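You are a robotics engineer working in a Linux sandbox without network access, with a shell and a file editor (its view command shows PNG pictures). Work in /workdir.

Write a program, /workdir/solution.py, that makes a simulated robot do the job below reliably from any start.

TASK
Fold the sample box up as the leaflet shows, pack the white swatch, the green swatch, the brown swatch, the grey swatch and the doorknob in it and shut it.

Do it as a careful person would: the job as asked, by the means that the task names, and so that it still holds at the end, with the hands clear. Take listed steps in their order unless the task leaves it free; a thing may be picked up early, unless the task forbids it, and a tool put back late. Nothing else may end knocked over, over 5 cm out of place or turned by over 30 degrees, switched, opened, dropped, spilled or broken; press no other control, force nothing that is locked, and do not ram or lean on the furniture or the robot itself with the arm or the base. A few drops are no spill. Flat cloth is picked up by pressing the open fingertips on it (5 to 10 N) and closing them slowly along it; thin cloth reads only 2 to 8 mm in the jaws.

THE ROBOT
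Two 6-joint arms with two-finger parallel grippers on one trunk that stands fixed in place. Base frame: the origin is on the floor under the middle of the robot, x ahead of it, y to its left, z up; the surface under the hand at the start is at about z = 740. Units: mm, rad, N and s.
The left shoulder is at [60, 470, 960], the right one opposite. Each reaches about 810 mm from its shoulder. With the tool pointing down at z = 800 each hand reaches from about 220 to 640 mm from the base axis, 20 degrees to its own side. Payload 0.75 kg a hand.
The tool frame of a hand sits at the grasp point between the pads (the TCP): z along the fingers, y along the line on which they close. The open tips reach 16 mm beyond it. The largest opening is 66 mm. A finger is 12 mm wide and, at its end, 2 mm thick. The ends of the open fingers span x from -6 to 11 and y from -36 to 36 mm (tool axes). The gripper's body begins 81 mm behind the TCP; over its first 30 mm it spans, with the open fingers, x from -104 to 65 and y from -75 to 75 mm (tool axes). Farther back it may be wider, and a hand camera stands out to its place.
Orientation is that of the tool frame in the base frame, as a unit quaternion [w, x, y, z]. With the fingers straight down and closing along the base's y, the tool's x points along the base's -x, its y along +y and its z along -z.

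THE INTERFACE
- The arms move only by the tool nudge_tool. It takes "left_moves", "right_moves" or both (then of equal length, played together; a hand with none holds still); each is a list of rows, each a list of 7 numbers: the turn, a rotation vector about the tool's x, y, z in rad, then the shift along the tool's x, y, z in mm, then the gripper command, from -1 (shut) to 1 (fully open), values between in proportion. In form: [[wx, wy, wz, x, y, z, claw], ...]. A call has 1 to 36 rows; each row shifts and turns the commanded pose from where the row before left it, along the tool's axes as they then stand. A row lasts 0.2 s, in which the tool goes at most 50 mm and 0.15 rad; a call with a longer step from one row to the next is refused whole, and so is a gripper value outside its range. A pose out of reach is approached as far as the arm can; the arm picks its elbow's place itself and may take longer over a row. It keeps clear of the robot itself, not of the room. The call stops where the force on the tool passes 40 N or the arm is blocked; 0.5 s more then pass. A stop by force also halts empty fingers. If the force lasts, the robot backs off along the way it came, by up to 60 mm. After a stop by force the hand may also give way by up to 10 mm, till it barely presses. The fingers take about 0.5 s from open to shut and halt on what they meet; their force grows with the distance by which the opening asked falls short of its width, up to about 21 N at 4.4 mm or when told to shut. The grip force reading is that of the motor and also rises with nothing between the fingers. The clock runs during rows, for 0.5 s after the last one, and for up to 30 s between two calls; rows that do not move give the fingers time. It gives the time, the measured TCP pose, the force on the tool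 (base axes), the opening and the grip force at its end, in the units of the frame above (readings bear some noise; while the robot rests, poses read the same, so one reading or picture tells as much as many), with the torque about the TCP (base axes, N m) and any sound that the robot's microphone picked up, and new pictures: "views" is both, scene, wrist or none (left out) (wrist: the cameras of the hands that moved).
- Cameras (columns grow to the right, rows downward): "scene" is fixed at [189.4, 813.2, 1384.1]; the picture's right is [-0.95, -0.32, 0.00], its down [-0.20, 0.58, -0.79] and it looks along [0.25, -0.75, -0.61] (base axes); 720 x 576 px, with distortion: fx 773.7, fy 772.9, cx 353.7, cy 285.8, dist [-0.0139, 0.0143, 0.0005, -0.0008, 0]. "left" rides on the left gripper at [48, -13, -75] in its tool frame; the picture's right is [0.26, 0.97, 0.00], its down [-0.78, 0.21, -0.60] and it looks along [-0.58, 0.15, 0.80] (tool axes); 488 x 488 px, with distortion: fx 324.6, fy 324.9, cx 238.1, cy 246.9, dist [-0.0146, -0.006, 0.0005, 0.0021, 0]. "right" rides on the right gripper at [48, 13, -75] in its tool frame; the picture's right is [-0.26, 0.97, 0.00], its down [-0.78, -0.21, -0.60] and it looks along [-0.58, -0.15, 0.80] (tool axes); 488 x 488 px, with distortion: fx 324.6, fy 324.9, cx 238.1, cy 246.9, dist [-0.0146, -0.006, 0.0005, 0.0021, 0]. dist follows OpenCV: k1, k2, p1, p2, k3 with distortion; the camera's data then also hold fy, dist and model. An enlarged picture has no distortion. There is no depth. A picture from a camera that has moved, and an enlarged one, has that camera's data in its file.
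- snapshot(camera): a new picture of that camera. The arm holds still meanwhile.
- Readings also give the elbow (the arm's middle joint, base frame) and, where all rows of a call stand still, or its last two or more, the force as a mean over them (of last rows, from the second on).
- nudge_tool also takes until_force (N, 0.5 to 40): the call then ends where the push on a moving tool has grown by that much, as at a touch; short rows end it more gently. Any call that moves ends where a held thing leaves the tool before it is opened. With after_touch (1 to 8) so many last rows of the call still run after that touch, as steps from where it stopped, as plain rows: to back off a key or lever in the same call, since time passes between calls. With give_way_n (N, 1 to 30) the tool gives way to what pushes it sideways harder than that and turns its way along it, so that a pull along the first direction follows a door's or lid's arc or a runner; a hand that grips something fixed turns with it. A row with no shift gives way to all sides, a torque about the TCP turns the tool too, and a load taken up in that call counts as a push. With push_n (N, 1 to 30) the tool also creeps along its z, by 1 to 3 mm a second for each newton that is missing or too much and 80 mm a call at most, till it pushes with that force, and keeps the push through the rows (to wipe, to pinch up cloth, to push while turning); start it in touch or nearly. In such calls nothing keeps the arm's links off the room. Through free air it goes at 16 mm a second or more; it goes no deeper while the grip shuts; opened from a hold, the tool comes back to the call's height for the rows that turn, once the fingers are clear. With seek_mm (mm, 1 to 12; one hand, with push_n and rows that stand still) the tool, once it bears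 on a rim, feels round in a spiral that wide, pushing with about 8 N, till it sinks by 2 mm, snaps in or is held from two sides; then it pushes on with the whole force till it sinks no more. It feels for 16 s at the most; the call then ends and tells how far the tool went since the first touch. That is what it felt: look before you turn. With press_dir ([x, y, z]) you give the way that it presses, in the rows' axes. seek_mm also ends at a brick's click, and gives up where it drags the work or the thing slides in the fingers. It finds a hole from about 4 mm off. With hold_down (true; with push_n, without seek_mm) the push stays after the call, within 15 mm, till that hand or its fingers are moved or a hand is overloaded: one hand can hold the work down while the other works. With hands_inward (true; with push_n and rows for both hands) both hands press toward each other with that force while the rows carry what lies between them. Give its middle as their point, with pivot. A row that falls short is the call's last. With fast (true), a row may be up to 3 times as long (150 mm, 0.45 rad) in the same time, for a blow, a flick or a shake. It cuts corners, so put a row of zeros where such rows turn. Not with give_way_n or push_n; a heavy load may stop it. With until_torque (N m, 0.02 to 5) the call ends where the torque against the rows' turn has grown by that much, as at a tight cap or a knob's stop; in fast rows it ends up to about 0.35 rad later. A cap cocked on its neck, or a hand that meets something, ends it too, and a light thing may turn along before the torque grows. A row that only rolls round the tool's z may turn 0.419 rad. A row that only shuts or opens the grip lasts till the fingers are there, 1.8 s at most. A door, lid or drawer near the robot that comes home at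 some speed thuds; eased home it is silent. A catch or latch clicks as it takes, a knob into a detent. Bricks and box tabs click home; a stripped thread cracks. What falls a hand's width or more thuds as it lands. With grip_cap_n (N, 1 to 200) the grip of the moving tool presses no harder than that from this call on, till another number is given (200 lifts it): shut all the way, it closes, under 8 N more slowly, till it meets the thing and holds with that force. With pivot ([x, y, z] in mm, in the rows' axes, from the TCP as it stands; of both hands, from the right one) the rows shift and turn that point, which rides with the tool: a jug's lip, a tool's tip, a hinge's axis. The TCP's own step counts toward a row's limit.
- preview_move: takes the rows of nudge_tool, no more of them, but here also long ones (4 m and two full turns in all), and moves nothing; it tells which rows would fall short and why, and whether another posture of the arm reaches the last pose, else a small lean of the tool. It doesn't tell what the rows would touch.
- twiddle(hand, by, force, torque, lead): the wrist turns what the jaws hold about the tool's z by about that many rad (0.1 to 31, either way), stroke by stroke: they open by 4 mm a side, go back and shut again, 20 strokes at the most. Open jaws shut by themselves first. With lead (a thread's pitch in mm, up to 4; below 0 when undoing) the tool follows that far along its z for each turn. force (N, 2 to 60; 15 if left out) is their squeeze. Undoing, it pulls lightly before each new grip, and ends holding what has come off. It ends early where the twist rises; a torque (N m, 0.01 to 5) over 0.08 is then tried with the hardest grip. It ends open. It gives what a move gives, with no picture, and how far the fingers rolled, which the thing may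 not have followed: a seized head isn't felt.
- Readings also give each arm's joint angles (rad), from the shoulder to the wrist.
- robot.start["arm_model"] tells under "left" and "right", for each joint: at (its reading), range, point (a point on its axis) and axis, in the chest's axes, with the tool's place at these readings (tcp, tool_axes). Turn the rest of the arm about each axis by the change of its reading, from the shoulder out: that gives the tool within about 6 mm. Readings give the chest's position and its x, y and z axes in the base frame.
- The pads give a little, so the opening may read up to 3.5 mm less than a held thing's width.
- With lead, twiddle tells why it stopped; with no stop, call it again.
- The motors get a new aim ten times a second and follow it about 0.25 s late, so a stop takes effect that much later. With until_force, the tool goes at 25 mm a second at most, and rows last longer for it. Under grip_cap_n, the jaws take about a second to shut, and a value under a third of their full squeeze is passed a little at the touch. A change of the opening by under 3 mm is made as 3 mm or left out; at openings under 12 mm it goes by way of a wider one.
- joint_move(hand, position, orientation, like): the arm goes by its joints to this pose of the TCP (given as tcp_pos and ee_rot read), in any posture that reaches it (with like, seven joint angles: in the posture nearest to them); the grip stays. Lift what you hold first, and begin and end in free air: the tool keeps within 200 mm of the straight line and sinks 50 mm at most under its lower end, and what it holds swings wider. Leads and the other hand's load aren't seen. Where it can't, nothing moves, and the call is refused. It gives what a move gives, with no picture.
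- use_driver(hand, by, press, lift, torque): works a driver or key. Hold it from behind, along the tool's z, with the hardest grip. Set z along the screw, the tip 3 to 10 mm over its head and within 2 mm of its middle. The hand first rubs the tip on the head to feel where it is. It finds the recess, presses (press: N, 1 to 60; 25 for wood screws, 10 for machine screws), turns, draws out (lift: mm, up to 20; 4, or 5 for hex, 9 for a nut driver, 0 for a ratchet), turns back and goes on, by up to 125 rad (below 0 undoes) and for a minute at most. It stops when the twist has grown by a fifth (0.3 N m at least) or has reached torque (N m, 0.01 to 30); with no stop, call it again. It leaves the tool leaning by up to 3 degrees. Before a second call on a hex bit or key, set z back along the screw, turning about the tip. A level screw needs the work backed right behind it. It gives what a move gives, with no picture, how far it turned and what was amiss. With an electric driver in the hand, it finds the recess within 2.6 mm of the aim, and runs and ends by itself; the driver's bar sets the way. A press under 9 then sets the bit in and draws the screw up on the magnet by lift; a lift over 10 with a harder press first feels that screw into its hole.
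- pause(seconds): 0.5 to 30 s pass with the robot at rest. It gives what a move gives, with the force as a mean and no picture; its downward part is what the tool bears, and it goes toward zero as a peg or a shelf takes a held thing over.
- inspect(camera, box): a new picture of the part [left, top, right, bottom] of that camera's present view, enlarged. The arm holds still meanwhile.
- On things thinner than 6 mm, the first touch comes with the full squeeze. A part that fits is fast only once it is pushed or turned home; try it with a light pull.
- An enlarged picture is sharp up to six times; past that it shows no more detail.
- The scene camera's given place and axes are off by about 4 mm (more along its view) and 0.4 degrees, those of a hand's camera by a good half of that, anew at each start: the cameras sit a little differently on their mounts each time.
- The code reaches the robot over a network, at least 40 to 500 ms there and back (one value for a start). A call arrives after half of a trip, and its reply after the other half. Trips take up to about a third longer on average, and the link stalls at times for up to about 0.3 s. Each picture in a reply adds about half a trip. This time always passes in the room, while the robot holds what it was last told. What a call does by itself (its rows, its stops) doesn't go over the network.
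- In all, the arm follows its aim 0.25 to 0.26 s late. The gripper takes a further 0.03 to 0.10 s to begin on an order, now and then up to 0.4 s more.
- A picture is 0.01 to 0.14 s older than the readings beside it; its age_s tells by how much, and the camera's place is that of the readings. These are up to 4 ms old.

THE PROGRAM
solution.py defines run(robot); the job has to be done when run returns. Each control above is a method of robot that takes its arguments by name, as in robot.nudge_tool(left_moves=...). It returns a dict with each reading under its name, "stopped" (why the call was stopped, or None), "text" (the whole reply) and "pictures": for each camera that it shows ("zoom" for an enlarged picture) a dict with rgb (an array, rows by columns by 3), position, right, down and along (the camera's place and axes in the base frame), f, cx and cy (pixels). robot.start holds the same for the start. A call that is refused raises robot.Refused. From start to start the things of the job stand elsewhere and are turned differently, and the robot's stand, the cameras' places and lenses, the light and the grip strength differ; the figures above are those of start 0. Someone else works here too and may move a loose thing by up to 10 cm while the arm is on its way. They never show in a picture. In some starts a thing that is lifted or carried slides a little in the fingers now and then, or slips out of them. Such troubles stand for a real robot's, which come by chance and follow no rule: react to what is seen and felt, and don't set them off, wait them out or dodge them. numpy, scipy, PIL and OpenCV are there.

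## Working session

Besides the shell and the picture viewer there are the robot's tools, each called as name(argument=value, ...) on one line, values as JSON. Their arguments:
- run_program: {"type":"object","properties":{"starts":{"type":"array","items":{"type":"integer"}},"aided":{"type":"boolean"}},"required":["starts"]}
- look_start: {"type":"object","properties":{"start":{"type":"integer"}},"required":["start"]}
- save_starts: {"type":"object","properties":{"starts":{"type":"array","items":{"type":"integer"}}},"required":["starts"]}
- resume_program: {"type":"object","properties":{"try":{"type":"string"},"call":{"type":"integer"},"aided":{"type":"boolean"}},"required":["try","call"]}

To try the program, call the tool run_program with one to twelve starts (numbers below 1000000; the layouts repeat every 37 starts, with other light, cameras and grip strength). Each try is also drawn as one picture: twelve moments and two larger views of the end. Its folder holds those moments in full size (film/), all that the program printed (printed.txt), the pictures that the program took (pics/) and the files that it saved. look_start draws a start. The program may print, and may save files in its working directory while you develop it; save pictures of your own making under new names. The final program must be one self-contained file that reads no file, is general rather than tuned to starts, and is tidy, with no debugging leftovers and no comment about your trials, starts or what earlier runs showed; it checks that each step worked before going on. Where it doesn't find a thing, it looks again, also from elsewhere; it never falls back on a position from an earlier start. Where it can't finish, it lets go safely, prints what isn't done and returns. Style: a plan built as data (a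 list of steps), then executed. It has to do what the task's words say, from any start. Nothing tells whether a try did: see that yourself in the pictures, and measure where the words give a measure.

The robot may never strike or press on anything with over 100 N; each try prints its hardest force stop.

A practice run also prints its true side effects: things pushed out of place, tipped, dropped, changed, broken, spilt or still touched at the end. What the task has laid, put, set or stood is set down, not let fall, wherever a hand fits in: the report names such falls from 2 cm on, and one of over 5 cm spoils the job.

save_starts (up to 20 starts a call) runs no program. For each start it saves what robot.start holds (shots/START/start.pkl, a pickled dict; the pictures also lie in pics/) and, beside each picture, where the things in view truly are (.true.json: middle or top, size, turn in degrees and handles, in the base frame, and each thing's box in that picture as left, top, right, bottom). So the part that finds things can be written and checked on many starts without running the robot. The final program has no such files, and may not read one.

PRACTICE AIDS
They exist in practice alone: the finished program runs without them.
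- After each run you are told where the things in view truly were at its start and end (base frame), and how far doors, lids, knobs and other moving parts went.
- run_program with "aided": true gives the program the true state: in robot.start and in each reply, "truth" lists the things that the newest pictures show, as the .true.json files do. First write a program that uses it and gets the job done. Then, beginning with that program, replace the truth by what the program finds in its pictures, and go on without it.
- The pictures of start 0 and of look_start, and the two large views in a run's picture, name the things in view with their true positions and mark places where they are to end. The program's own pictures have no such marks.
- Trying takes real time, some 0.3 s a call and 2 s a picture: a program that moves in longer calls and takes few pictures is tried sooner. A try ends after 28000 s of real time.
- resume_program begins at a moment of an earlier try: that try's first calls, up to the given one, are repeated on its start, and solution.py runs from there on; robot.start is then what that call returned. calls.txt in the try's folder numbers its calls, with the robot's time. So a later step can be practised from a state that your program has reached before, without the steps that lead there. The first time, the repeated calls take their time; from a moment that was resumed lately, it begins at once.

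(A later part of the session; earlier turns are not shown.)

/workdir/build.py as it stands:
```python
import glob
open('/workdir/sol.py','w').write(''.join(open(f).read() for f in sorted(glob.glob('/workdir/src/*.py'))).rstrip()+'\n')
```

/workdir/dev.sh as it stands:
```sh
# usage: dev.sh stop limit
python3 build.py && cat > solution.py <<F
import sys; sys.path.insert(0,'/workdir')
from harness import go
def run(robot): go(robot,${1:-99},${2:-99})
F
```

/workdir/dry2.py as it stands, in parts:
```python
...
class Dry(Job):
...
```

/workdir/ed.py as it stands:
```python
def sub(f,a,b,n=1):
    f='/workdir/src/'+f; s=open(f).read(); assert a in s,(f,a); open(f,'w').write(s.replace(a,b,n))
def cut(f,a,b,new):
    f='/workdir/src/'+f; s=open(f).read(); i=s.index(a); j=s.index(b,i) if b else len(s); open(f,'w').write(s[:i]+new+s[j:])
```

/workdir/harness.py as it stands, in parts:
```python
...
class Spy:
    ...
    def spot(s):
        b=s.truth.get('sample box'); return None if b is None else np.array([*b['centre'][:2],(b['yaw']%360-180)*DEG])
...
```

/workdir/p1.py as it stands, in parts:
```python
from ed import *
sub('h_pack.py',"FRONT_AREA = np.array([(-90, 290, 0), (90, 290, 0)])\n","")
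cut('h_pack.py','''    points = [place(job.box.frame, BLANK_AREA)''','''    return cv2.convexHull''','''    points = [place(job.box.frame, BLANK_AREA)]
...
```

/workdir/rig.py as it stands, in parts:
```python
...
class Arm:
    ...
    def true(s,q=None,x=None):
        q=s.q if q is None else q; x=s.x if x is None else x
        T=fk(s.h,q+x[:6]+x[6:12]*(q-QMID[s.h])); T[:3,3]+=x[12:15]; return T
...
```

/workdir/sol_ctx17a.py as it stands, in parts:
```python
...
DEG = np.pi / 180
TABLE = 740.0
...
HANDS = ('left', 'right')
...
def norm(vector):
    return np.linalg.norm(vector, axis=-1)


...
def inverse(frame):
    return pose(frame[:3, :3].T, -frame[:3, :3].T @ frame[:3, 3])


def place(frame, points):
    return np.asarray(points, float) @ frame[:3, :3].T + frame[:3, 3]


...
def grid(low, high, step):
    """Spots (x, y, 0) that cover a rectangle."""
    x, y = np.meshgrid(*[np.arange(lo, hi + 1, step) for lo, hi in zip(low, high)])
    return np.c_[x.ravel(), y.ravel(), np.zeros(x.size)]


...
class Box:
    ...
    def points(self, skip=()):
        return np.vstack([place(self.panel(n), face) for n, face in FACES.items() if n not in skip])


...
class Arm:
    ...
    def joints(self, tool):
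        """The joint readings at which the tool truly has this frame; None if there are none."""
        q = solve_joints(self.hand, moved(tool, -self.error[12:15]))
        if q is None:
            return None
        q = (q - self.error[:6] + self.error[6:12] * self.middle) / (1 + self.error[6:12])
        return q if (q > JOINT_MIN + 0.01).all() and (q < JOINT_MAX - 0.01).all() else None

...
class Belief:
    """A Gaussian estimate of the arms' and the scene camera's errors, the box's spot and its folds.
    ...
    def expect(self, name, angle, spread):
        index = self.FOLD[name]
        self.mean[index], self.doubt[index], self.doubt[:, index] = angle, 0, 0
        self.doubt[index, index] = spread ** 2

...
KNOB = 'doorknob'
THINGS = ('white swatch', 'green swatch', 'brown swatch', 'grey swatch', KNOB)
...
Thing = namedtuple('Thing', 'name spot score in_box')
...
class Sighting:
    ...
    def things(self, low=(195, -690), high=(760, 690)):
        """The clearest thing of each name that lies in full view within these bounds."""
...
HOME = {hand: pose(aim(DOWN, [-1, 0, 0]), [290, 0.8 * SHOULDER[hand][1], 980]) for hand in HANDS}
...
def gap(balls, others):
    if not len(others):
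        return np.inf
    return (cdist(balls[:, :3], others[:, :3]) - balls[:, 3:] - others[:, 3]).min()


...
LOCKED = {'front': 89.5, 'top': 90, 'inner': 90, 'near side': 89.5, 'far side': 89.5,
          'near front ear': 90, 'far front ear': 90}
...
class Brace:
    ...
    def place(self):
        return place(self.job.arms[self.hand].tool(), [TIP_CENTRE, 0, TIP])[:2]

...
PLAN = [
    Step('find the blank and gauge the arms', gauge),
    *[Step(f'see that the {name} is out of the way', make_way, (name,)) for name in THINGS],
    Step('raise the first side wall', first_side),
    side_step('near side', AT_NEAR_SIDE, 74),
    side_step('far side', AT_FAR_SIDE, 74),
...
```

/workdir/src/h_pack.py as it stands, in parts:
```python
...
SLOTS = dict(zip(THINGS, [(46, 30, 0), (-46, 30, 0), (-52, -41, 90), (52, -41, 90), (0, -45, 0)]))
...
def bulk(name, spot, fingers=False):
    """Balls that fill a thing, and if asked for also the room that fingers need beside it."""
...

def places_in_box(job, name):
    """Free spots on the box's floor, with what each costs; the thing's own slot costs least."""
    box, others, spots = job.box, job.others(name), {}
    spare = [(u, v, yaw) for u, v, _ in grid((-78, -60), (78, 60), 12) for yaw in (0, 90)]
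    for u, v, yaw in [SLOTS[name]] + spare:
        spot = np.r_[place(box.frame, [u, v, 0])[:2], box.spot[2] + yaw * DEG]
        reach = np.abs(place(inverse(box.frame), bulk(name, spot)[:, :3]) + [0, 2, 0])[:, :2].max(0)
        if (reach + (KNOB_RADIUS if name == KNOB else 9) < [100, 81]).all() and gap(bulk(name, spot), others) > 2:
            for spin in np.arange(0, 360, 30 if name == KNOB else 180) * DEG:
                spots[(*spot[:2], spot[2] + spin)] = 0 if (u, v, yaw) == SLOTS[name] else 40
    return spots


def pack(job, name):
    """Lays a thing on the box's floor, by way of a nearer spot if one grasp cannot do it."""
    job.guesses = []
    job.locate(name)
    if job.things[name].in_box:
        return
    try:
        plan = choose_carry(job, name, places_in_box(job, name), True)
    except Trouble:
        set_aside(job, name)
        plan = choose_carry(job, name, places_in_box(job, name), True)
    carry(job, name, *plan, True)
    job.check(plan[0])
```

```bash
cd /workdir && cat > /tmp/e.py <<'E'
from ed import *
cut('h_pack.py','def places_in_box(job, name):','def pack(job, name):','''def places_in_box(job, name):
    """The thing's own slot on the box's floor or, if that is taken, the free spots with what each costs."""
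    box, others = job.box, job.others(name)

    def spot_of(u, v, yaw):
        return np.r_[place(box.frame, [u, v, 0])[:2], box.spot[2] + yaw * DEG]

    def free(spot):
        balls = bulk(name, spot)
        reach = np.abs(place(inverse(box.frame), balls[:, :3])[:, :2] + [0, 2]) + balls[:, 3:]
        return (reach < [100, 81]).all() and gap(balls, others) > 2

    def cost(spot):
        blocked = [gap(bulk(name, spot), bulk(later, spot_of(*SLOTS[later]))) < 4
                   for later in THINGS[THINGS.index(name) + 1:]]
        return 0.1 * norm(spot[:2] - own[:2]) + 40 * sum(blocked)

    own = spot_of(*SLOTS[name])
    spare = (spot_of(u, v, yaw) for u, v, _ in grid((-78, -60), (78, 60), 6) for yaw in (0, 90))
    spots = [own] if free(own) else sorted(filter(free, spare), key=cost)[:40]
    spins = np.arange(0, 360, 30 if name == KNOB else 180) * DEG
    return {(*spot[:2], spot[2] + spin): cost(spot) for spot in spots for spin in spins}


''')
E
PYTHONPATH=/workdir python3 /tmp/e.py && python3 build.py && sed -n '/^def places_in_box/,$p' src/h_pack.py && cat > dry3.py <<'E'
"""Monte Carlo of the packing stage: things displaced by up to 10 cm, placed with noise"""
import sys,copy
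from dry2 import *
def trial(n,seeds):
    j=Dry(n,False); j.worst={}; j.notes=[]; j.cur=None
    for st in PLAN[1:6]:
        j.cur=st.arguments[0]; j.fake=30 if j.cur==KNOB else 49
        try: st.action(j,*st.arguments)
        except Trouble as e: print(n,'way',e)
    j.belief.mean[Belief.SPOT]=400,-13,0
    for k,a in {**LOCKED,'near back ear':90,'far back ear':90,'back':34,'near wing':95,'far wing':95,'tuck':68}.items(): j.belief.expect(k,a,1)
    for h in HANDS: j.arms[h].q=j.arms[h].target=j.arms[h].joints(HOME[h])
    for seed in seeds:
        rs=np.random.RandomState(seed*100+n); k=copy.deepcopy(j); name=THINGS[rs.randint(5)]
        for _ in range(50):
            a=rs.rand()*6.283; sp=k.true[name].spot+np.r_[np.array([np.cos(a),np.sin(a)])*rs.uniform(40,100),rs.randn()*.4]
            if gap(bulk(name,sp),k.others(name))>5 and 225<sp[0]<720 and abs(sp[1])<640 and cdist(bulk(name,sp)[:,:2],k.box.points()[:,:2]).min()>15 and (sp[0]<590 or abs(sp[1])>260): break
        else: continue
        k.true[name]=k.things[name]=Thing(name,sp,1,False); out=[]
        for t in THINGS:
            k.cur=t; k.fake=30 if t==KNOB else 49; k.notes=[]; k.worst={}
            try:
                pack(k,t); th=k.things[t]; k.things[t]=k.true[t]=th._replace(spot=th.spot+rs.randn(3)*[2.5,2.5,2*DEG])
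                off=norm(place(inverse(k.box.frame),[*th.spot[:2],TABLE])[:2]-SLOTS[t][:2])
                if off>1 or len(k.notes)>1 or k.worst['room']<-9: out.append('%s off%.0f n%d room%.0f'%(t[:5],off,len(k.notes),k.worst['room']))
            except Trouble as e: out.append('FAIL %s %s %s %s'%(t,(k.true[t].spot*[1,1,1/DEG]).round(),e,[f.name for f in traceback.extract_tb(e.__traceback__)][2:])); break
        if out: print(n,seed,name[:5],(sp*[1,1,1/DEG]).round(),out)
for n in sys.argv[2:]: trial(int(n),range(int(sys.argv[1])))
E
export OMP_NUM_THREADS=1 OPENBLAS_NUM_THREADS=1; (timeout 550 python3 dry3.py 8 $(seq 0 18) > /tmp/A.txt 2>&1 &) ; time timeout 550 python3 dry3.py 8 $(seq 19 36) > /tmp/B.txt 2>&1; sleep 10; cat /tmp/A.txt /tmp/B.txt | cut -c1-220 | head -70
```

```text
def places_in_box(job, name):
    """The thing's own slot on the box's floor or, if that is taken, the free spots with what each costs."""
    box, others = job.box, job.others(name)

    def spot_of(u, v, yaw):
        return np.r_[place(box.frame, [u, v, 0])[:2], box.spot[2] + yaw * DEG]

    def free(spot):
        balls = bulk(name, spot)
        reach = np.abs(place(inverse(box.frame), balls[:, :3])[:, :2] + [0, 2]) + balls[:, 3:]
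        return (reach < [100, 81]).all() and gap(balls, others) > 2

    def cost(spot):
        blocked = [gap(bulk(name, spot), bulk(later, spot_of(*SLOTS[later]))) < 4
                   for later in THINGS[THINGS.index(name) + 1:]]
        return 0.1 * norm(spot[:2] - own[:2]) + 40 * sum(blocked)

    own = spot_of(*SLOTS[name])
    spare = (spot_of(u, v, yaw) for u, v, _ in grid((-78, -60), (78, 60), 6) for yaw in (0, 90))
    spots = [own] if free(own) else sorted(filter(free, spare), key=cost)[:40]
    spins = np.arange(0, 360, 30 if name == KNOB else 180) * DEG
    return {(*spot[:2], spot[2] + spin): cost(spot) for spot in spots for spin in spins}


def pack(job, name):
    """Lays a thing on the box's floor, by way of a nearer spot if one grasp cannot do it."""
    job.guesses = []
    job.locate(name)
    if job.things[name].in_box:
        return
    try:
        plan = choose_carry(job, name, places_in_box(job, name), True)
    except Trouble:
        set_aside(job, name)
        plan = choose_carry(job, name, places_in_box(job, name), True)
    carry(job, name, *plan, True)
    job.check(plan[0])
2 3 grey  [ 432. -514.   -5.] ['brown off4 n1 room20']
2 5 grey  [ 370. -487.   22.] ['brown off4 n1 room20', 'doork off7 n1 room82']
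3 3 grey  [ 556. -512.  102.] ['brown off4 n1 room47']
3 6 grey  [ 506. -506.  112.] ['brown off9 n1 room39']
5 0 grey  [ 490. -429.    2.] ['brown off4 n1 room82']
5 2 brown [587. 404. 172.] ['brown off4 n1 room82']
5 4 doork [ 346. -428. -202.] ['brown off4 n1 room82']
6 0 brown [666. 443. 174.] ['doork off0 n1 room-26']
6 1 brown [680. 441. 202.] ['doork off0 n1 room-26']
6 2 brown [573. 464. 200.] ['doork off0 n1 room-26']
6 3 white [418. 326. -34.] ['doork off0 n1 room-26']
6 4 grey  [ 346. -448.   45.] ['doork off0 n1 room-26']
6 6 green [505. 335.  92.] ['grey  off4 n1 room82', 'doork off7 n1 room-26']
6 7 green [511. 414.  96.] ['doork off0 n1 room-26']
7 6 white [352. 358. 131.] ['grey  off4 n1 room82']
12 7 doork [ 450. -453.   -1.] ['grey  off4 n1 room13']
13 6 brown [616. 455.  80.] ['brown off4 n1 room58']
13 7 grey  [ 397. -524.   36.] ['brown off9 n1 room43']
14 0 grey  [ 694. -398.  -11.] ['grey  off4 n1 room4']
14 6 grey  [ 645. -478.   12.] ['brown off4 n1 room82']
15 2 brown [ 353.  493. -123.] ['grey  off4 n1 room82']
18 0 brown [394. 470.  19.] ['brown off4 n1 room82']
18 1 white [325. 566.  23.] ['grey  off4 n1 room82']
18 2 grey  [ 355. -533.   -7.] ['grey  off4 n1 room82']
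19 0 brown [406. 463. -14.] ['brown off4 n1 room82']
19 6 doork [ 465. -389.   98.] ['brown off4 n1 room82']
20 4 green [ 712.  273. -143.] ['green off0 n1 room-26', 'grey  off9 n1 room68']
21 7 green [351. 331.  -2.] ['grey  off9 n1 room82']
23 1 brown [551. 442. 122.] ['grey  off9 n1 room76']
24 0 brown [558. 428. 175.] ['brown off4 n1 room82']
25 1 brown [659. 483. -27.] ['brown off4 n1 room82']
26 3 green [565. 278.  94.] ['grey  off4 n1 room82']
28 6 grey  [ 382. -506.   15.] ['brown off9 n1 room58']
30 5 green [585. 420. 119.] ['grey  off9 n1 room82']
31 7 green [462. 386. -17.] ['grey  off4 n1 room7']
32 0 grey  [ 354. -407.    4.] ['brown off4 n1 room31']
33 5 doork [ 596. -401.  101.] ['brown off4 n1 room82']
34 6 white [362. 335.   4.] ['brown off4 n1 room13']
35 6 white [355. 472.  26.] ['grey  off4 n1 room82']
36 4 white [440. 465. 206.] ['brown off4 n1 room82']
36 5 doork [ 453. -371.   64.] ['grey  off4 n1 room82']
36 6 doork [ 465. -483.  105.] ['grey  off9 n1 room76']
real	2m10.960s
user	2m9.368s
sys	0m0.318s
```

```bash
cd /workdir && bash dev.sh 99 9 && cp sol.py sol_ctx17b.py
```

```text
(no output)
```

run_program(starts=[167,170,173,179,180,181,182,183,184,185,186,187], aided=true)

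```text
start 167: the program ran to its end; ended at 334 s after 153 calls; force stops 0; side effects: none; picture: runs/083_start167/film.png
truly, at the start (base frame, mm): sample box middle [392.0, 41.0, 741.0], turned -178.0 degrees; white swatch middle [297.0, 423.0, 749.0], turned -152.0 degrees; sample box inside top [392.0, 40.0, 743.0], turned -178.0 degrees; green swatch middle [504.0, 297.0, 749.0], turned 6.0 degrees; brown swatch middle [409.0, 383.0, 749.0], turned -108.0 degrees; grey swatch middle [584.0, -351.0, 749.0], turned -122.0 degrees; doorknob middle [443.0, -378.0, 751.0], turned 36.0 degrees; sample box wall top middle [388.0, 188.0, 741.0], turned to -0.0 degrees (shut 90.0, open 0.0); sample box inner wall middle [387.0, 216.0, 741.0], turned to -0.0 degrees (shut 90.0, open 0.0); sample box front wall middle [389.0, 159.0, 741.0], turned to -0.0 degrees (shut 90.0, open 0.0); sample box back wall middle [395.0, -76.0, 741.0], turned to -0.0 degrees (shut 90.0, open 0.0); sample box right back ear middle [263.0, -79.0, 741.0], turned to 0.0 degrees (shut 90.0, open 0.0); sample box lid middle [398.0, -188.0, 741.0], turned to 0.0 degrees (shut 90.0, open 0.0); sample box right side middle [260.0, 38.0, 741.0], turned to 0.0 degrees (shut 90.0, open 0.0); sample box left front ear middle [521.0, 162.0, 741.0], turned to -0.0 degrees (shut 90.0, open 0.0); sample box right lid wing middle [276.0, -194.0, 741.0], turned to 0.0 degrees (shut 90.0, open 0.0)
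truly, at the end (base frame, mm): sample box middle [392.0, 41.0, 741.0], turned -178.0 degrees; white swatch middle [297.0, 423.0, 749.0], turned -152.0 degrees; sample box inside top [392.0, 40.0, 743.0], turned -178.0 degrees; green swatch middle [549.0, 360.0, 749.0], turned 135.0 degrees; brown swatch middle [404.0, 460.0, 749.0], turned -180.0 degrees; grey swatch middle [402.0, -472.0, 749.0], turned 46.0 degrees; doorknob middle [509.0, -413.0, 751.0], turned 36.0 degrees; sample box lid flap middle [401.0, -295.0, 741.0], turned to 0.0 degrees (shut 90.0, open 0.0); sample box right lid wing middle [276.0, -194.0, 741.0], turned to 0.0 degrees (shut 90.0, open 0.0); sample box inner wall middle [387.0, 216.0, 741.0], turned to -0.0 degrees (shut 90.0, open 0.0); sample box lid middle [398.0, -188.0, 741.0], turned to 0.0 degrees (shut 90.0, open 0.0); sample box wall top middle [388.0, 188.0, 741.0], turned to -0.0 degrees (shut 90.0, open 0.0); sample box right front ear middle [257.0, 155.0, 741.0], turned to -0.0 degrees (shut 90.0, open 0.0); sample box front wall middle [389.0, 159.0, 741.0], turned to -0.0 degrees (shut 90.0, open 0.0); sample box left lid wing middle [520.0, -188.0, 741.0], turned to 0.0 degrees (shut 90.0, open 0.0); sample box back wall middle [395.0, -76.0, 741.0], turned to -0.0 degrees (shut 90.0, open 0.0)
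truly, parts that move: sample box wall top turns from 90 (shut) to 0 (open) degrees: -0 at the start, -0 to -0 on the way, -0 at the end; sample box inner wall turns from 90 (shut) to 0 (open) degrees: -0 at the start, -0 to -0 on the way, -0 at the end; sample box front wall turns from 90 (shut) to 0 (open) degrees: -0 at the start, -0 to -0 on the way, -0 at the end; sample box back wall turns from 90 (shut) to 0 (open) degrees: -0 at the start, -0 to -0 on the way, -0 at the end; sample box right back ear turns from 90 (shut) to 0 (open) degrees: 0 at the start, 0 to 0 on the way, 0 at the end; sample box lid turns from 90 (shut) to 0 (open) degrees: 0 at the start, 0 to 0 on the way, 0 at the end; sample box right side turns from 90 (shut) to 0 (open) degrees: 0 at the start, 0 to 0 on the way, 0 at the end; sample box left front ear turns from 90 (shut) to 0 (open) degrees: -0 at the start, -0 to -0 on the way, -0 at the end
Trying to raise the first side wall: the left arm cannot follow its path.
Trying to raise the first side wall: the left arm cannot follow its path.
Trying to raise the first side wall: the left arm cannot follow its path.
Trying to raise the first side wall: the left arm cannot follow its path.
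Trying to raise the first side wall: the left arm cannot follow its path.
Not done: raise the first side wall; raise the near side wall; raise the far side wall; turn in the far front ear; turn in the near front ear; turn in

start 170: the program ran to its end; ended at 1373 s after 657 calls; force stops 0; side effects: none; picture: runs/083_start170/film.png
truly, at the start (base frame, mm): sample box middle [458.0, 121.0, 741.0], turned -179.0 degrees; white swatch middle [330.0, 514.0, 749.0], turned 175.0 degrees; sample box inside top [458.0, 119.0, 743.0], turned -179.0 degrees; green swatch middle [429.0, 378.0, 749.0], turned -99.0 degrees; brown swatch middle [516.0, 551.0, 749.0], turned 108.0 degrees; grey swatch middle [675.0, -279.0, 749.0], turned -179.0 degrees; doorknob middle [343.0, -290.0, 751.0], turned 160.0 degrees; sample box right back ear middle [329.0, 1.0, 741.0], turned to 0.0 degrees (shut 90.0, open 0.0); sample box right lid wing middle [342.0, -115.0, 741.0], turned to 0.0 degrees (shut 90.0, open 0.0); sample box back wall middle [461.0, 3.0, 741.0], turned to -0.0 degrees (shut 90.0, open 0.0); sample box right front ear middle [324.0, 235.0, 741.0], turned to -0.0 degrees (shut 90.0, open 0.0); sample box lid middle [464.0, -109.0, 741.0], turned to 0.0 degrees (shut 90.0, open 0.0); sample box inner wall middle [455.0, 295.0, 741.0], turned to -0.0 degrees (shut 90.0, open 0.0); sample box right side middle [326.0, 118.0, 741.0], turned to 0.0 degrees (shut 90.0, open 0.0); sample box wall top middle [455.0, 267.0, 741.0], turned to -0.0 degrees (shut 90.0, open 0.0); sample box front wall middle [456.0, 238.0, 741.0], turned to -0.0 degrees (shut 90.0, open 0.0)
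truly, at the end (base frame, mm): sample box middle [401.0, -9.0, 741.0], turned -179.0 degrees; sample box right back ear middle [324.0, -99.0, 767.0], turned to 90.0 degrees (shut 90.0, open 0.0); sample box back wall middle [402.0, -102.0, 767.0], turned to 87.5 degrees (shut 90.0, open 0.0); sample box right front ear middle [323.0, 78.0, 767.0], turned to 89.6 degrees (shut 90.0, open 0.0); sample box wall top middle [400.0, 79.0, 793.0], turned to 90.2 degrees (shut 90.0, open 0.0); sample box front wall middle [400.0, 82.0, 767.0], turned to 89.4 degrees (shut 90.0, open 0.0); sample box lid flap middle [400.0, 71.0, 775.0], turned to 88.4 degrees (shut 90.0, open 0.0); sample box right lid wing middle [301.0, -14.0, 775.0], turned to 96.2 degrees (shut 90.0, open 0.0); sample box lid middle [401.0, -17.0, 795.0], turned to 91.1 degrees (shut 90.0, open 0.0); sample box right side middle [294.0, -11.0, 767.0], turned to 89.2 degrees (shut 90.0, open 0.0)
truly, parts that move: sample box right back ear turns from 90 (shut) to 0 (open) degrees: 0 at the start, -1.5 to 154.9 on the way, 90 at the end; sample box right lid wing turns from 90 (shut) to 0 (open) degrees: 0 at the start, 0 to 166 on the way, 96.2 at the end; sample box back wall turns from 90 (shut) to 0 (open) degrees: -0 at the start, -0.8 to 90.5 on the way, 87.5 at the end; sample box right front ear turns from 90 (shut) to 0 (open) degrees: -0 at the start, -1.5 to 131.1 on the way, 89.6 at the end; sample box lid turns from 90 (shut) to 0 (open) degrees: 0 at the start, -0.8 to 91.1 on the way, 91.1 at the end; sample box inner wall turns from 90 (shut) to 0 (open) degrees: -0 at the start, -0.3 to 109.3 on the way, 89 at the end; sample box right side turns from 90 (shut) to 0 (open) degrees: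 0 at the start, 0 to 134.5 on the way, 89.2 at the end; sample box wall top turns from 90 (shut) to 0 (open) degrees: -0 at the start, -0.1 to 108.1 on the way, 90.2 at the end
The box is folded, packed and shut.

start 173: the program ran to its end; ended at 1545 s after 739 calls; force stops 0; side effects: none; picture: runs/083_start173/film.png
truly, at the start (base frame, mm): sample box middle [428.0, 89.0, 741.0], turned 177.0 degrees; white swatch middle [320.0, 386.0, 749.0], turned 50.0 degrees; sample box inside top [428.0, 88.0, 743.0], turned 177.0 degrees; green swatch middle [492.0, 448.0, 749.0], turned 68.0 degrees; brown swatch middle [629.0, 398.0, 749.0], turned -28.0 degrees; grey swatch middle [310.0, -431.0, 749.0], turned -141.0 degrees; doorknob middle [393.0, -329.0, 751.0], turned -7.0 degrees; sample box wall top middle [436.0, 235.0, 741.0], turned to -0.0 degrees (shut 90.0, open 0.0); sample box inner wall middle [437.0, 263.0, 741.0], turned to -0.0 degrees (shut 90.0, open 0.0); sample box front wall middle [434.0, 206.0, 741.0], turned to -0.0 degrees (shut 90.0, open 0.0); sample box right lid wing middle [293.0, -136.0, 741.0], turned to 0.0 degrees (shut 90.0, open 0.0); sample box lid middle [415.0, -140.0, 741.0], turned to 0.0 degrees (shut 90.0, open 0.0); sample box right back ear middle [289.0, -20.0, 741.0], turned to 0.0 degrees (shut 90.0, open 0.0); sample box right front ear middle [302.0, 214.0, 741.0], turned to -0.0 degrees (shut 90.0, open 0.0); sample box back wall middle [421.0, -28.0, 741.0], turned to -0.0 degrees (shut 90.0, open 0.0); sample box left front ear middle [566.0, 199.0, 741.0], turned to -0.0 degrees (shut 90.0, open 0.0)
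truly, at the end (base frame, mm): sample box middle [401.0, -9.0, 741.0], turned -179.0 degrees; sample box right back ear middle [325.0, -99.0, 767.0], turned to 90.4 degrees (shut 90.0, open 0.0); sample box back wall middle [403.0, -102.0, 767.0], turned to 87.6 degrees (shut 90.0, open 0.0); sample box wall top middle [399.0, 79.0, 793.0], turned to 90.1 degrees (shut 90.0, open 0.0); sample box front wall middle [399.0, 82.0, 767.0], turned to 89.4 degrees (shut 90.0, open 0.0); sample box lid flap middle [399.0, 71.0, 772.0], turned to 87.6 degrees (shut 90.0, open 0.0); sample box right lid wing middle [301.0, -15.0, 773.0], turned to 96.5 degrees (shut 90.0, open 0.0); sample box lid middle [401.0, -17.0, 793.0], turned to 92.0 degrees (shut 90.0, open 0.0); sample box right side middle [294.0, -12.0, 767.0], turned to 89.3 degrees (shut 90.0, open 0.0)
truly, parts that move: sample box wall top turns from 90 (shut) to 0 (open) degrees: -0 at the start, -0.1 to 110.2 on the way, 90.1 at the end; sample box inner wall turns from 90 (shut) to 0 (open) degrees: -0 at the start, -1.3 to 109.3 on the way, 89.1 at the end; sample box front wall turns from 90 (shut) to 0 (open) degrees: -0 at the start, -2 to 90.9 on the way, 89.4 at the end; sample box right lid wing turns from 90 (shut) to 0 (open) degrees: 0 at the start, 0 to 165 on the way, 96.5 at the end; sample box lid turns from 90 (shut) to 0 (open) degrees: 0 at the start, -0.7 to 92 on the way, 92 at the end; sample box right back ear turns from 90 (shut) to 0 (open) degrees: 0 at the start, -1.1 to 154.7 on the way, 90.4 at the end; sample box right front ear turns from 90 (shut) to 0 (open) degrees: -0 at the start, -1.1 to 131.9 on the way, 89.6 at the end; sample box back wall turns from 90 (shut) to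 0 (open) degrees: -0 at the start, -0.7 to 90.5 on the way, 87.6 at the end
Trying to see that the doorknob is out of the way: the doorknob is not in the hand.
Trying to pack the green swatch: the green swatch is not where it was.
The box is folded, packed and shut.

start 179: the program ran to its end; ended at 1456 s after 670 calls; force stops 0; side effects: none; picture: runs/083_start179/film.png
truly, at the start (base frame, mm): sample box middle [395.0, 64.0, 741.0], turned -177.0 degrees; white swatch middle [476.0, 490.0, 749.0], turned 22.0 degrees; sample box inside top [395.0, 63.0, 743.0], turned -177.0 degrees; green swatch middle [428.0, 370.0, 749.0], turned 55.0 degrees; brown swatch middle [636.0, 372.0, 749.0], turned -41.0 degrees; grey swatch middle [668.0, -317.0, 749.0], turned 16.0 degrees; doorknob middle [357.0, -382.0, 751.0], turned 17.0 degrees; sample box back wall middle [402.0, -53.0, 741.0], turned to -0.0 degrees (shut 90.0, open 0.0); sample box right back ear middle [270.0, -60.0, 741.0], turned to 0.0 degrees (shut 90.0, open 0.0); sample box lid middle [408.0, -165.0, 741.0], turned to 0.0 degrees (shut 90.0, open 0.0); sample box right lid wing middle [287.0, -175.0, 741.0], turned to 0.0 degrees (shut 90.0, open 0.0); sample box right side middle [263.0, 56.0, 741.0], turned to 0.0 degrees (shut 90.0, open 0.0); sample box inner wall middle [385.0, 238.0, 741.0], turned to -0.0 degrees (shut 90.0, open 0.0); sample box left back ear middle [534.0, -45.0, 741.0], turned to 0.0 degrees (shut 90.0, open 0.0); sample box wall top middle [386.0, 210.0, 741.0], turned to -0.0 degrees (shut 90.0, open 0.0); sample box left lid wing middle [530.0, -161.0, 741.0], turned to 0.0 degrees (shut 90.0, open 0.0)
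truly, at the end (base frame, mm): sample box middle [405.0, -11.0, 741.0], turned -180.0 degrees; sample box right back ear middle [327.0, -99.0, 767.0], turned to 90.5 degrees (shut 90.0, open 0.0); sample box back wall middle [406.0, -104.0, 767.0], turned to 87.6 degrees (shut 90.0, open 0.0); sample box wall top middle [405.0, 78.0, 793.0], turned to 89.5 degrees (shut 90.0, open 0.0); sample box front wall middle [405.0, 81.0, 767.0], turned to 89.4 degrees (shut 90.0, open 0.0); sample box lid flap middle [405.0, 69.0, 774.0], turned to 88.1 degrees (shut 90.0, open 0.0); sample box right lid wing middle [305.0, -15.0, 774.0], turned to 95.9 degrees (shut 90.0, open 0.0); sample box lid middle [405.0, -18.0, 794.0], turned to 91.5 degrees (shut 90.0, open 0.0); sample box right side middle [298.0, -11.0, 767.0], turned to 89.2 degrees (shut 90.0, open 0.0)
truly, parts that move: sample box back wall turns from 90 (shut) to 0 (open) degrees: -0 at the start, -1.3 to 90.5 on the way, 87.6 at the end; sample box right back ear turns from 90 (shut) to 0 (open) degrees: 0 at the start, -1.2 to 155.3 on the way, 90.5 at the end; sample box lid turns from 90 (shut) to 0 (open) degrees: 0 at the start, -0.8 to 91.5 on the way, 91.5 at the end; sample box right lid wing turns from 90 (shut) to 0 (open) degrees: 0 at the start, 0 to 163.2 on the way, 95.9 at the end; sample box right side turns from 90 (shut) to 0 (open) degrees: 0 at the start, 0 to 133.8 on the way, 89.2 at the end; sample box inner wall turns from 90 (shut) to 0 (open) degrees: -0 at the start, -0.2 to 109.4 on the way, 89.7 at the end; sample box left back ear turns from 90 (shut) to 0 (open) degrees: 0 at the start, -0.5 to 155.4 on the way, 90.7 at the end; sample box wall top turns from 90 (shut) to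 0 (open) degrees: -0 at the start, -0.1 to 103.3 on the way, 89.5 at the end
The box is folded, packed and shut.

start 180: the program ran to its end; ended at 1722 s after 731 calls; force stops 0; side effects: none; picture: runs/083_start180/film.png
truly, at the start (base frame, mm): sample box middle [395.0, 26.0, 741.0], turned 163.0 degrees; white swatch middle [417.0, 339.0, 749.0], turned -98.0 degrees; sample box inside top [394.0, 24.0, 743.0], turned 163.0 degrees; green swatch middle [586.0, 224.0, 749.0], turned -74.0 degrees; brown swatch middle [659.0, 382.0, 749.0], turned -87.0 degrees; grey swatch middle [376.0, -442.0, 749.0], turned 142.0 degrees; doorknob middle [559.0, -306.0, 751.0], turned -173.0 degrees; sample box wall top middle [437.0, 166.0, 741.0], turned to -0.0 degrees (shut 90.0, open 0.0); sample box front wall middle [428.0, 138.0, 741.0], turned to -0.0 degrees (shut 90.0, open 0.0); sample box inner wall middle [445.0, 193.0, 741.0], turned to -0.0 degrees (shut 90.0, open 0.0); sample box right front ear middle [302.0, 176.0, 741.0], turned to -0.0 degrees (shut 90.0, open 0.0); sample box back wall middle [361.0, -87.0, 741.0], turned to -0.0 degrees (shut 90.0, open 0.0); sample box right side middle [268.0, 63.0, 741.0], turned to 0.0 degrees (shut 90.0, open 0.0); sample box lid middle [329.0, -194.0, 741.0], turned to 0.0 degrees (shut 90.0, open 0.0); sample box left front ear middle [555.0, 100.0, 741.0], turned to -0.0 degrees (shut 90.0, open 0.0); sample box right back ear middle [235.0, -48.0, 741.0], turned to 0.0 degrees (shut 90.0, open 0.0)
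truly, at the end (base frame, mm): sample box middle [402.0, -13.0, 741.0], turned 180.0 degrees; sample box right back ear middle [323.0, -101.0, 767.0], turned to 89.6 degrees (shut 90.0, open 0.0); sample box back wall middle [401.0, -106.0, 767.0], turned to 87.5 degrees (shut 90.0, open 0.0); sample box right front ear middle [325.0, 76.0, 767.0], turned to 89.6 degrees (shut 90.0, open 0.0); sample box wall top middle [402.0, 76.0, 793.0], turned to 89.7 degrees (shut 90.0, open 0.0); sample box front wall middle [402.0, 79.0, 767.0], turned to 89.4 degrees (shut 90.0, open 0.0); sample box lid flap middle [402.0, 67.0, 775.0], turned to 88.3 degrees (shut 90.0, open 0.0); sample box right lid wing middle [301.0, -16.0, 775.0], turned to 95.1 degrees (shut 90.0, open 0.0); sample box lid middle [402.0, -20.0, 794.0], turned to 91.2 degrees (shut 90.0, open 0.0); sample box right side middle [295.0, -12.0, 767.0], turned to 89.2 degrees (shut 90.0, open 0.0)
truly, parts that move: sample box wall top turns from 90 (shut) to 0 (open) degrees: -0 at the start, -0.2 to 107.3 on the way, 89.7 at the end; sample box front wall turns from 90 (shut) to 0 (open) degrees: -0 at the start, -4.6 to 90.5 on the way, 89.4 at the end; sample box inner wall turns from 90 (shut) to 0 (open) degrees: -0 at the start, -0.2 to 109.3 on the way, 89.5 at the end; sample box right front ear turns from 90 (shut) to 0 (open) degrees: -0 at the start, -1.3 to 132.3 on the way, 89.6 at the end; sample box back wall turns from 90 (shut) to 0 (open) degrees: -0 at the start, -0.9 to 90.5 on the way, 87.5 at the end; sample box right side turns from 90 (shut) to 0 (open) degrees: 0 at the start, 0 to 134.3 on the way, 89.2 at the end; sample box lid turns from 90 (shut) to 0 (open) degrees: 0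 at the start, -0.7 to 91.2 on the way, 91.2 at the end; sample box left front ear turns from 90 (shut) to 0 (open) degrees: -0 at the start, -5.6 to 133.2 on the way, 89.6 at the end
The box is folded, packed and shut.

start 181: the program ran to its end; ended at 1694 s after 759 calls; force stops 1, the hardest at 48 N; side effects: none; picture: runs/083_start181/film.png
truly, at the start (base frame, mm): sample box middle [388.0, 37.0, 741.0], turned -171.0 degrees; white swatch middle [672.0, 368.0, 749.0], turned -178.0 degrees; sample box inside top [388.0, 35.0, 743.0], turned -171.0 degrees; green swatch middle [566.0, 364.0, 749.0], turned 152.0 degrees; brown swatch middle [421.0, 309.0, 749.0], turned -107.0 degrees; grey swatch middle [317.0, -422.0, 749.0], turned -95.0 degrees; doorknob middle [281.0, -298.0, 751.0], turned 8.0 degrees; sample box right back ear middle [277.0, -100.0, 741.0], turned to 0.0 degrees (shut 90.0, open 0.0); sample box right lid wing middle [306.0, -212.0, 741.0], turned to 0.0 degrees (shut 90.0, open 0.0); sample box back wall middle [407.0, -79.0, 741.0], turned to -0.0 degrees (shut 90.0, open 0.0); sample box lid middle [425.0, -189.0, 741.0], turned to 0.0 degrees (shut 90.0, open 0.0); sample box right side middle [257.0, 15.0, 741.0], turned to 0.0 degrees (shut 90.0, open 0.0); sample box wall top middle [364.0, 181.0, 741.0], turned to -0.0 degrees (shut 90.0, open 0.0); sample box inner wall middle [359.0, 209.0, 741.0], turned to -0.0 degrees (shut 90.0, open 0.0); sample box front wall middle [368.0, 153.0, 741.0], turned to -0.0 degrees (shut 90.0, open 0.0); sample box right front ear middle [238.0, 131.0, 741.0], turned to -0.0 degrees (shut 90.0, open 0.0)
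truly, at the end (base frame, mm): sample box middle [408.0, -10.0, 741.0], turned -179.0 degrees; sample box right back ear middle [331.0, -99.0, 767.0], turned to 90.5 degrees (shut 90.0, open 0.0); sample box wall top middle [407.0, 78.0, 792.0], turned to 90.7 degrees (shut 90.0, open 0.0); sample box back wall middle [409.0, -103.0, 767.0], turned to 87.7 degrees (shut 90.0, open 0.0); sample box front wall middle [407.0, 81.0, 767.0], turned to 89.4 degrees (shut 90.0, open 0.0); sample box inner wall middle [407.0, 74.0, 767.0], turned to 88.5 degrees (shut 90.0, open 0.0); sample box lid flap middle [407.0, 70.0, 770.0], turned to 87.1 degrees (shut 90.0, open 0.0); sample box right lid wing middle [308.0, -15.0, 772.0], turned to 95.4 degrees (shut 90.0, open 0.0); sample box lid middle [408.0, -17.0, 792.0], turned to 92.7 degrees (shut 90.0, open 0.0); sample box right side middle [301.0, -12.0, 767.0], turned to 89.3 degrees (shut 90.0, open 0.0)
truly, parts that move: sample box right back ear turns from 90 (shut) to 0 (open) degrees: 0 at the start, -1.6 to 155.3 on the way, 90.5 at the end; sample box right lid wing turns from 90 (shut) to 0 (open) degrees: 0 at the start, 0 to 164.9 on the way, 95.4 at the end; sample box back wall turns from 90 (shut) to 0 (open) degrees: -0 at the start, -1 to 90.5 on the way, 87.7 at the end; sample box lid turns from 90 (shut) to 0 (open) degrees: 0 at the start, -0.7 to 92.7 on the way, 92.7 at the end; sample box right side turns from 90 (shut) to 0 (open) degrees: 0 at the start, 0 to 134.6 on the way, 89.3 at the end; sample box wall top turns from 90 (shut) to 0 (open) degrees: -0 at the start, -0.1 to 108.6 on the way, 90.7 at the end; sample box inner wall turns from 90 (shut) to 0 (open) degrees: -0 at the start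, -0.3 to 109.4 on the way, 88.5 at the end; sample box front wall turns from 90 (shut) to 0 (open) degrees: -0 at the start, -4.2 to 90.9 on the way, 89.4 at the end
Trying to prise up the inner wall: the left arm has no free way.
Trying to pack the brown swatch: the left hand met something hard.
The box is folded, packed and shut.

start 182: the program ran to its end; ended at 1516 s after 714 calls; force stops 0; side effects: none; picture: runs/083_start182/film.png
truly, at the start (base frame, mm): sample box middle [457.0, 18.0, 741.0], turned 177.0 degrees; white swatch middle [334.0, 261.0, 749.0], turned -87.0 degrees; sample box inside top [457.0, 16.0, 743.0], turned 177.0 degrees; green swatch middle [496.0, 405.0, 749.0], turned -99.0 degrees; brown swatch middle [658.0, 277.0, 749.0], turned 65.0 degrees; grey swatch middle [611.0, -372.0, 749.0], turned 151.0 degrees; doorknob middle [365.0, -435.0, 751.0], turned 76.0 degrees; sample box right front ear middle [331.0, 142.0, 741.0], turned to -0.0 degrees (shut 90.0, open 0.0); sample box inner wall middle [465.0, 192.0, 741.0], turned to -0.0 degrees (shut 90.0, open 0.0); sample box wall top middle [464.0, 164.0, 741.0], turned to -0.0 degrees (shut 90.0, open 0.0); sample box front wall middle [462.0, 135.0, 741.0], turned to -0.0 degrees (shut 90.0, open 0.0); sample box right back ear middle [319.0, -92.0, 741.0], turned to 0.0 degrees (shut 90.0, open 0.0); sample box right side middle [325.0, 24.0, 741.0], turned to 0.0 degrees (shut 90.0, open 0.0); sample box right lid wing middle [323.0, -208.0, 741.0], turned to 0.0 degrees (shut 90.0, open 0.0); sample box back wall middle [451.0, -99.0, 741.0], turned to -0.0 degrees (shut 90.0, open 0.0); sample box left front ear middle [594.0, 129.0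, 741.0], turned to -0.0 degrees (shut 90.0, open 0.0)
truly, at the end (base frame, mm): sample box middle [398.0, -9.0, 741.0], turned 180.0 degrees; sample box right back ear middle [319.0, -96.0, 767.0], turned to 90.1 degrees (shut 90.0, open 0.0); sample box back wall middle [397.0, -101.0, 767.0], turned to 87.9 degrees (shut 90.0, open 0.0); sample box right front ear middle [321.0, 80.0, 767.0], turned to 89.6 degrees (shut 90.0, open 0.0); sample box wall top middle [398.0, 80.0, 793.0], turned to 90.3 degrees (shut 90.0, open 0.0); sample box front wall middle [399.0, 83.0, 767.0], turned to 89.4 degrees (shut 90.0, open 0.0); sample box lid flap middle [398.0, 72.0, 771.0], turned to 87.5 degrees (shut 90.0, open 0.0); sample box right lid wing middle [298.0, -11.0, 772.0], turned to 96.2 degrees (shut 90.0, open 0.0); sample box lid middle [398.0, -16.0, 792.0], turned to 92.2 degrees (shut 90.0, open 0.0); sample box right side middle [291.0, -8.0, 767.0], turned to 89.3 degrees (shut 90.0, open 0.0)
truly, parts that move: sample box right front ear turns from 90 (shut) to 0 (open) degrees: -0 at the start, -1.3 to 132.5 on the way, 89.6 at the end; sample box inner wall turns from 90 (shut) to 0 (open) degrees: -0 at the start, -0.2 to 109.4 on the way, 88.9 at the end; sample box wall top turns from 90 (shut) to 0 (open) degrees: -0 at the start, -0.1 to 108.4 on the way, 90.3 at the end; sample box front wall turns from 90 (shut) to 0 (open) degrees: -0 at the start, -0.2 to 90.6 on the way, 89.4 at the end; sample box right back ear turns from 90 (shut) to 0 (open) degrees: 0 at the start, -1.2 to 154.6 on the way, 90.1 at the end; sample box right side turns from 90 (shut) to 0 (open) degrees: 0 at the start, 0 to 134.4 on the way, 89.3 at the end; sample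 box right lid wing turns from 90 (shut) to 0 (open) degrees: 0 at the start, 0 to 164.1 on the way, 96.2 at the end; sample box back wall turns from 90 (shut) to 0 (open) degrees: -0 at the start, -0.9 to 90.5 on the way, 87.9 at the end
The box is folded, packed and shut.

start 183: the program ran to its end; ended at 1458 s after 721 calls; force stops 0; side effects: none; picture: runs/083_start183/film.png
truly, at the start (base frame, mm): sample box middle [390.0, 63.0, 741.0], turned -159.0 degrees; white swatch middle [381.0, 388.0, 749.0], turned 134.0 degrees; sample box inside top [390.0, 62.0, 743.0], turned -159.0 degrees; green swatch middle [543.0, 454.0, 749.0], turned -50.0 degrees; brown swatch middle [631.0, 229.0, 749.0], turned -10.0 degrees; grey swatch middle [409.0, -404.0, 749.0], turned 4.0 degrees; doorknob middle [332.0, -356.0, 751.0], turned -74.0 degrees; sample box right back ear middle [307.0, -93.0, 741.0], turned to 0.0 degrees (shut 90.0, open 0.0); sample box right lid wing middle [357.0, -197.0, 741.0], turned to 0.0 degrees (shut 90.0, open 0.0); sample box back wall middle [431.0, -47.0, 741.0], turned to -0.0 degrees (shut 90.0, open 0.0); sample box lid middle [470.0, -151.0, 741.0], turned to 0.0 degrees (shut 90.0, open 0.0); sample box right side middle [266.0, 17.0, 741.0], turned to 0.0 degrees (shut 90.0, open 0.0); sample box wall top middle [338.0, 200.0, 741.0], turned to -0.0 degrees (shut 90.0, open 0.0); sample box inner wall middle [328.0, 227.0, 741.0], turned to -0.0 degrees (shut 90.0, open 0.0); sample box front wall middle [348.0, 173.0, 741.0], turned to -0.0 degrees (shut 90.0, open 0.0); sample box lid flap middle [508.0, -252.0, 741.0], turned to 0.0 degrees (shut 90.0, open 0.0)
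truly, at the end (base frame, mm): sample box inside top [407.0, -14.0, 743.0], turned -180.0 degrees; sample box right back ear middle [330.0, -101.0, 767.0], turned to 89.6 degrees (shut 90.0, open 0.0); sample box back wall middle [408.0, -104.0, 767.0], turned to 89.7 degrees (shut 90.0, open 0.0); sample box wall top middle [407.0, 77.0, 793.0], turned to 90.2 degrees (shut 90.0, open 0.0); sample box front wall middle [407.0, 80.0, 767.0], turned to 89.4 degrees (shut 90.0, open 0.0); sample box inner wall middle [407.0, 73.0, 767.0], turned to 89.0 degrees (shut 90.0, open 0.0); sample box lid flap middle [407.0, 69.0, 765.0], turned to 87.7 degrees (shut 90.0, open 0.0); sample box right lid wing middle [308.0, -15.0, 769.0], turned to 96.6 degrees (shut 90.0, open 0.0); sample box lid middle [407.0, -17.0, 789.0], turned to 92.5 degrees (shut 90.0, open 0.0); sample box right side middle [300.0, -13.0, 767.0], turned to 89.5 degrees (shut 90.0, open 0.0)
truly, parts that move: sample box right back ear turns from 90 (shut) to 0 (open) degrees: 0 at the start, -1.2 to 154.8 on the way, 89.6 at the end; sample box right lid wing turns from 90 (shut) to 0 (open) degrees: 0 at the start, 0 to 165.8 on the way, 96.6 at the end; sample box back wall turns from 90 (shut) to 0 (open) degrees: -0 at the start, -0.8 to 90.5 on the way, 89.7 at the end; sample box lid turns from 90 (shut) to 0 (open) degrees: 0 at the start, -0.6 to 92.5 on the way, 92.5 at the end; sample box right side turns from 90 (shut) to 0 (open) degrees: 0 at the start, 0 to 134.1 on the way, 89.5 at the end; sample box wall top turns from 90 (shut) to 0 (open) degrees: -0 at the start, -0.1 to 105.8 on the way, 90.2 at the end; sample box inner wall turns from 90 (shut) to 0 (open) degrees: -0 at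 the start, -0.2 to 109.5 on the way, 89 at the end; sample box front wall turns from 90 (shut) to 0 (open) degrees: -0 at the start, -2 to 90.6 on the way, 89.4 at the end
Trying to pack the grey swatch: the right arm has no free way.
The box is folded, packed and shut.

start 184: the program ran to its end; ended at 1482 s after 709 calls; force stops 0; side effects: none; picture: runs/083_start184/film.png
truly, at the start (base frame, mm): sample box middle [423.0, -11.0, 741.0], turned -179.0 degrees; white swatch middle [409.0, 431.0, 749.0], turned 152.0 degrees; sample box inside top [423.0, -12.0, 743.0], turned -179.0 degrees; green swatch middle [584.0, 244.0, 749.0], turned -168.0 degrees; brown swatch middle [571.0, 351.0, 749.0], turned -80.0 degrees; grey swatch middle [350.0, -461.0, 749.0], turned 91.0 degrees; doorknob middle [489.0, -433.0, 751.0], turned 86.0 degrees; sample box inner wall middle [418.0, 164.0, 741.0], turned to -0.0 degrees (shut 90.0, open 0.0); sample box wall top middle [419.0, 135.0, 741.0], turned to -0.0 degrees (shut 90.0, open 0.0); sample box front wall middle [420.0, 107.0, 741.0], turned to -0.0 degrees (shut 90.0, open 0.0); sample box right front ear middle [288.0, 103.0, 741.0], turned to -0.0 degrees (shut 90.0, open 0.0); sample box right back ear middle [293.0, -131.0, 741.0], turned to 0.0 degrees (shut 90.0, open 0.0); sample box back wall middle [425.0, -128.0, 741.0], turned to -0.0 degrees (shut 90.0, open 0.0); sample box right side middle [290.0, -14.0, 741.0], turned to 0.0 degrees (shut 90.0, open 0.0); sample box left front ear middle [552.0, 110.0, 741.0], turned to -0.0 degrees (shut 90.0, open 0.0); sample box right lid wing middle [306.0, -246.0, 741.0], turned to 0.0 degrees (shut 90.0, open 0.0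)
truly, at the end (base frame, mm): sample box middle [405.0, -11.0, 741.0], turned -179.0 degrees; sample box right back ear middle [327.0, -100.0, 767.0], turned to 90.6 degrees (shut 90.0, open 0.0); sample box back wall middle [406.0, -104.0, 767.0], turned to 87.6 degrees (shut 90.0, open 0.0); sample box wall top middle [403.0, 77.0, 793.0], turned to 90.3 degrees (shut 90.0, open 0.0); sample box front wall middle [403.0, 81.0, 767.0], turned to 89.4 degrees (shut 90.0, open 0.0); sample box lid flap middle [403.0, 69.0, 775.0], turned to 88.3 degrees (shut 90.0, open 0.0); sample box right lid wing middle [305.0, -16.0, 775.0], turned to 95.9 degrees (shut 90.0, open 0.0); sample box lid middle [405.0, -18.0, 794.0], turned to 91.1 degrees (shut 90.0, open 0.0); sample box right side middle [298.0, -13.0, 767.0], turned to 89.3 degrees (shut 90.0, open 0.0)
truly, parts that move: sample box inner wall turns from 90 (shut) to 0 (open) degrees: -0 at the start, -1.3 to 109.4 on the way, 88.9 at the end; sample box wall top turns from 90 (shut) to 0 (open) degrees: -0 at the start, -0.1 to 109.9 on the way, 90.3 at the end; sample box front wall turns from 90 (shut) to 0 (open) degrees: -0 at the start, -3.4 to 90.6 on the way, 89.4 at the end; sample box right front ear turns from 90 (shut) to 0 (open) degrees: -0 at the start, -1 to 132.3 on the way, 89.6 at the end; sample box right back ear turns from 90 (shut) to 0 (open) degrees: 0 at the start, -1.1 to 155.4 on the way, 90.6 at the end; sample box back wall turns from 90 (shut) to 0 (open) degrees: -0 at the start, -1.1 to 90.5 on the way, 87.6 at the end; sample box right side turns from 90 (shut) to 0 (open) degrees: 0 at the start, 0 to 133.7 on the way, 89.3 at the end; sample box left front ear turns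 from 90 (shut) to 0 (open) degrees: -0 at the start, -0 to 133.5 on the way, 89.6 at the end
Trying to pack the green swatch: the green swatch is not where it was.
Trying to pack the green swatch: something slipped out of the left hand.
The box is folded, packed and shut.

start 185: the program ran to its end; ended at 1675 s after 781 calls; force stops 0; side effects: none; picture: runs/083_start185/film.png
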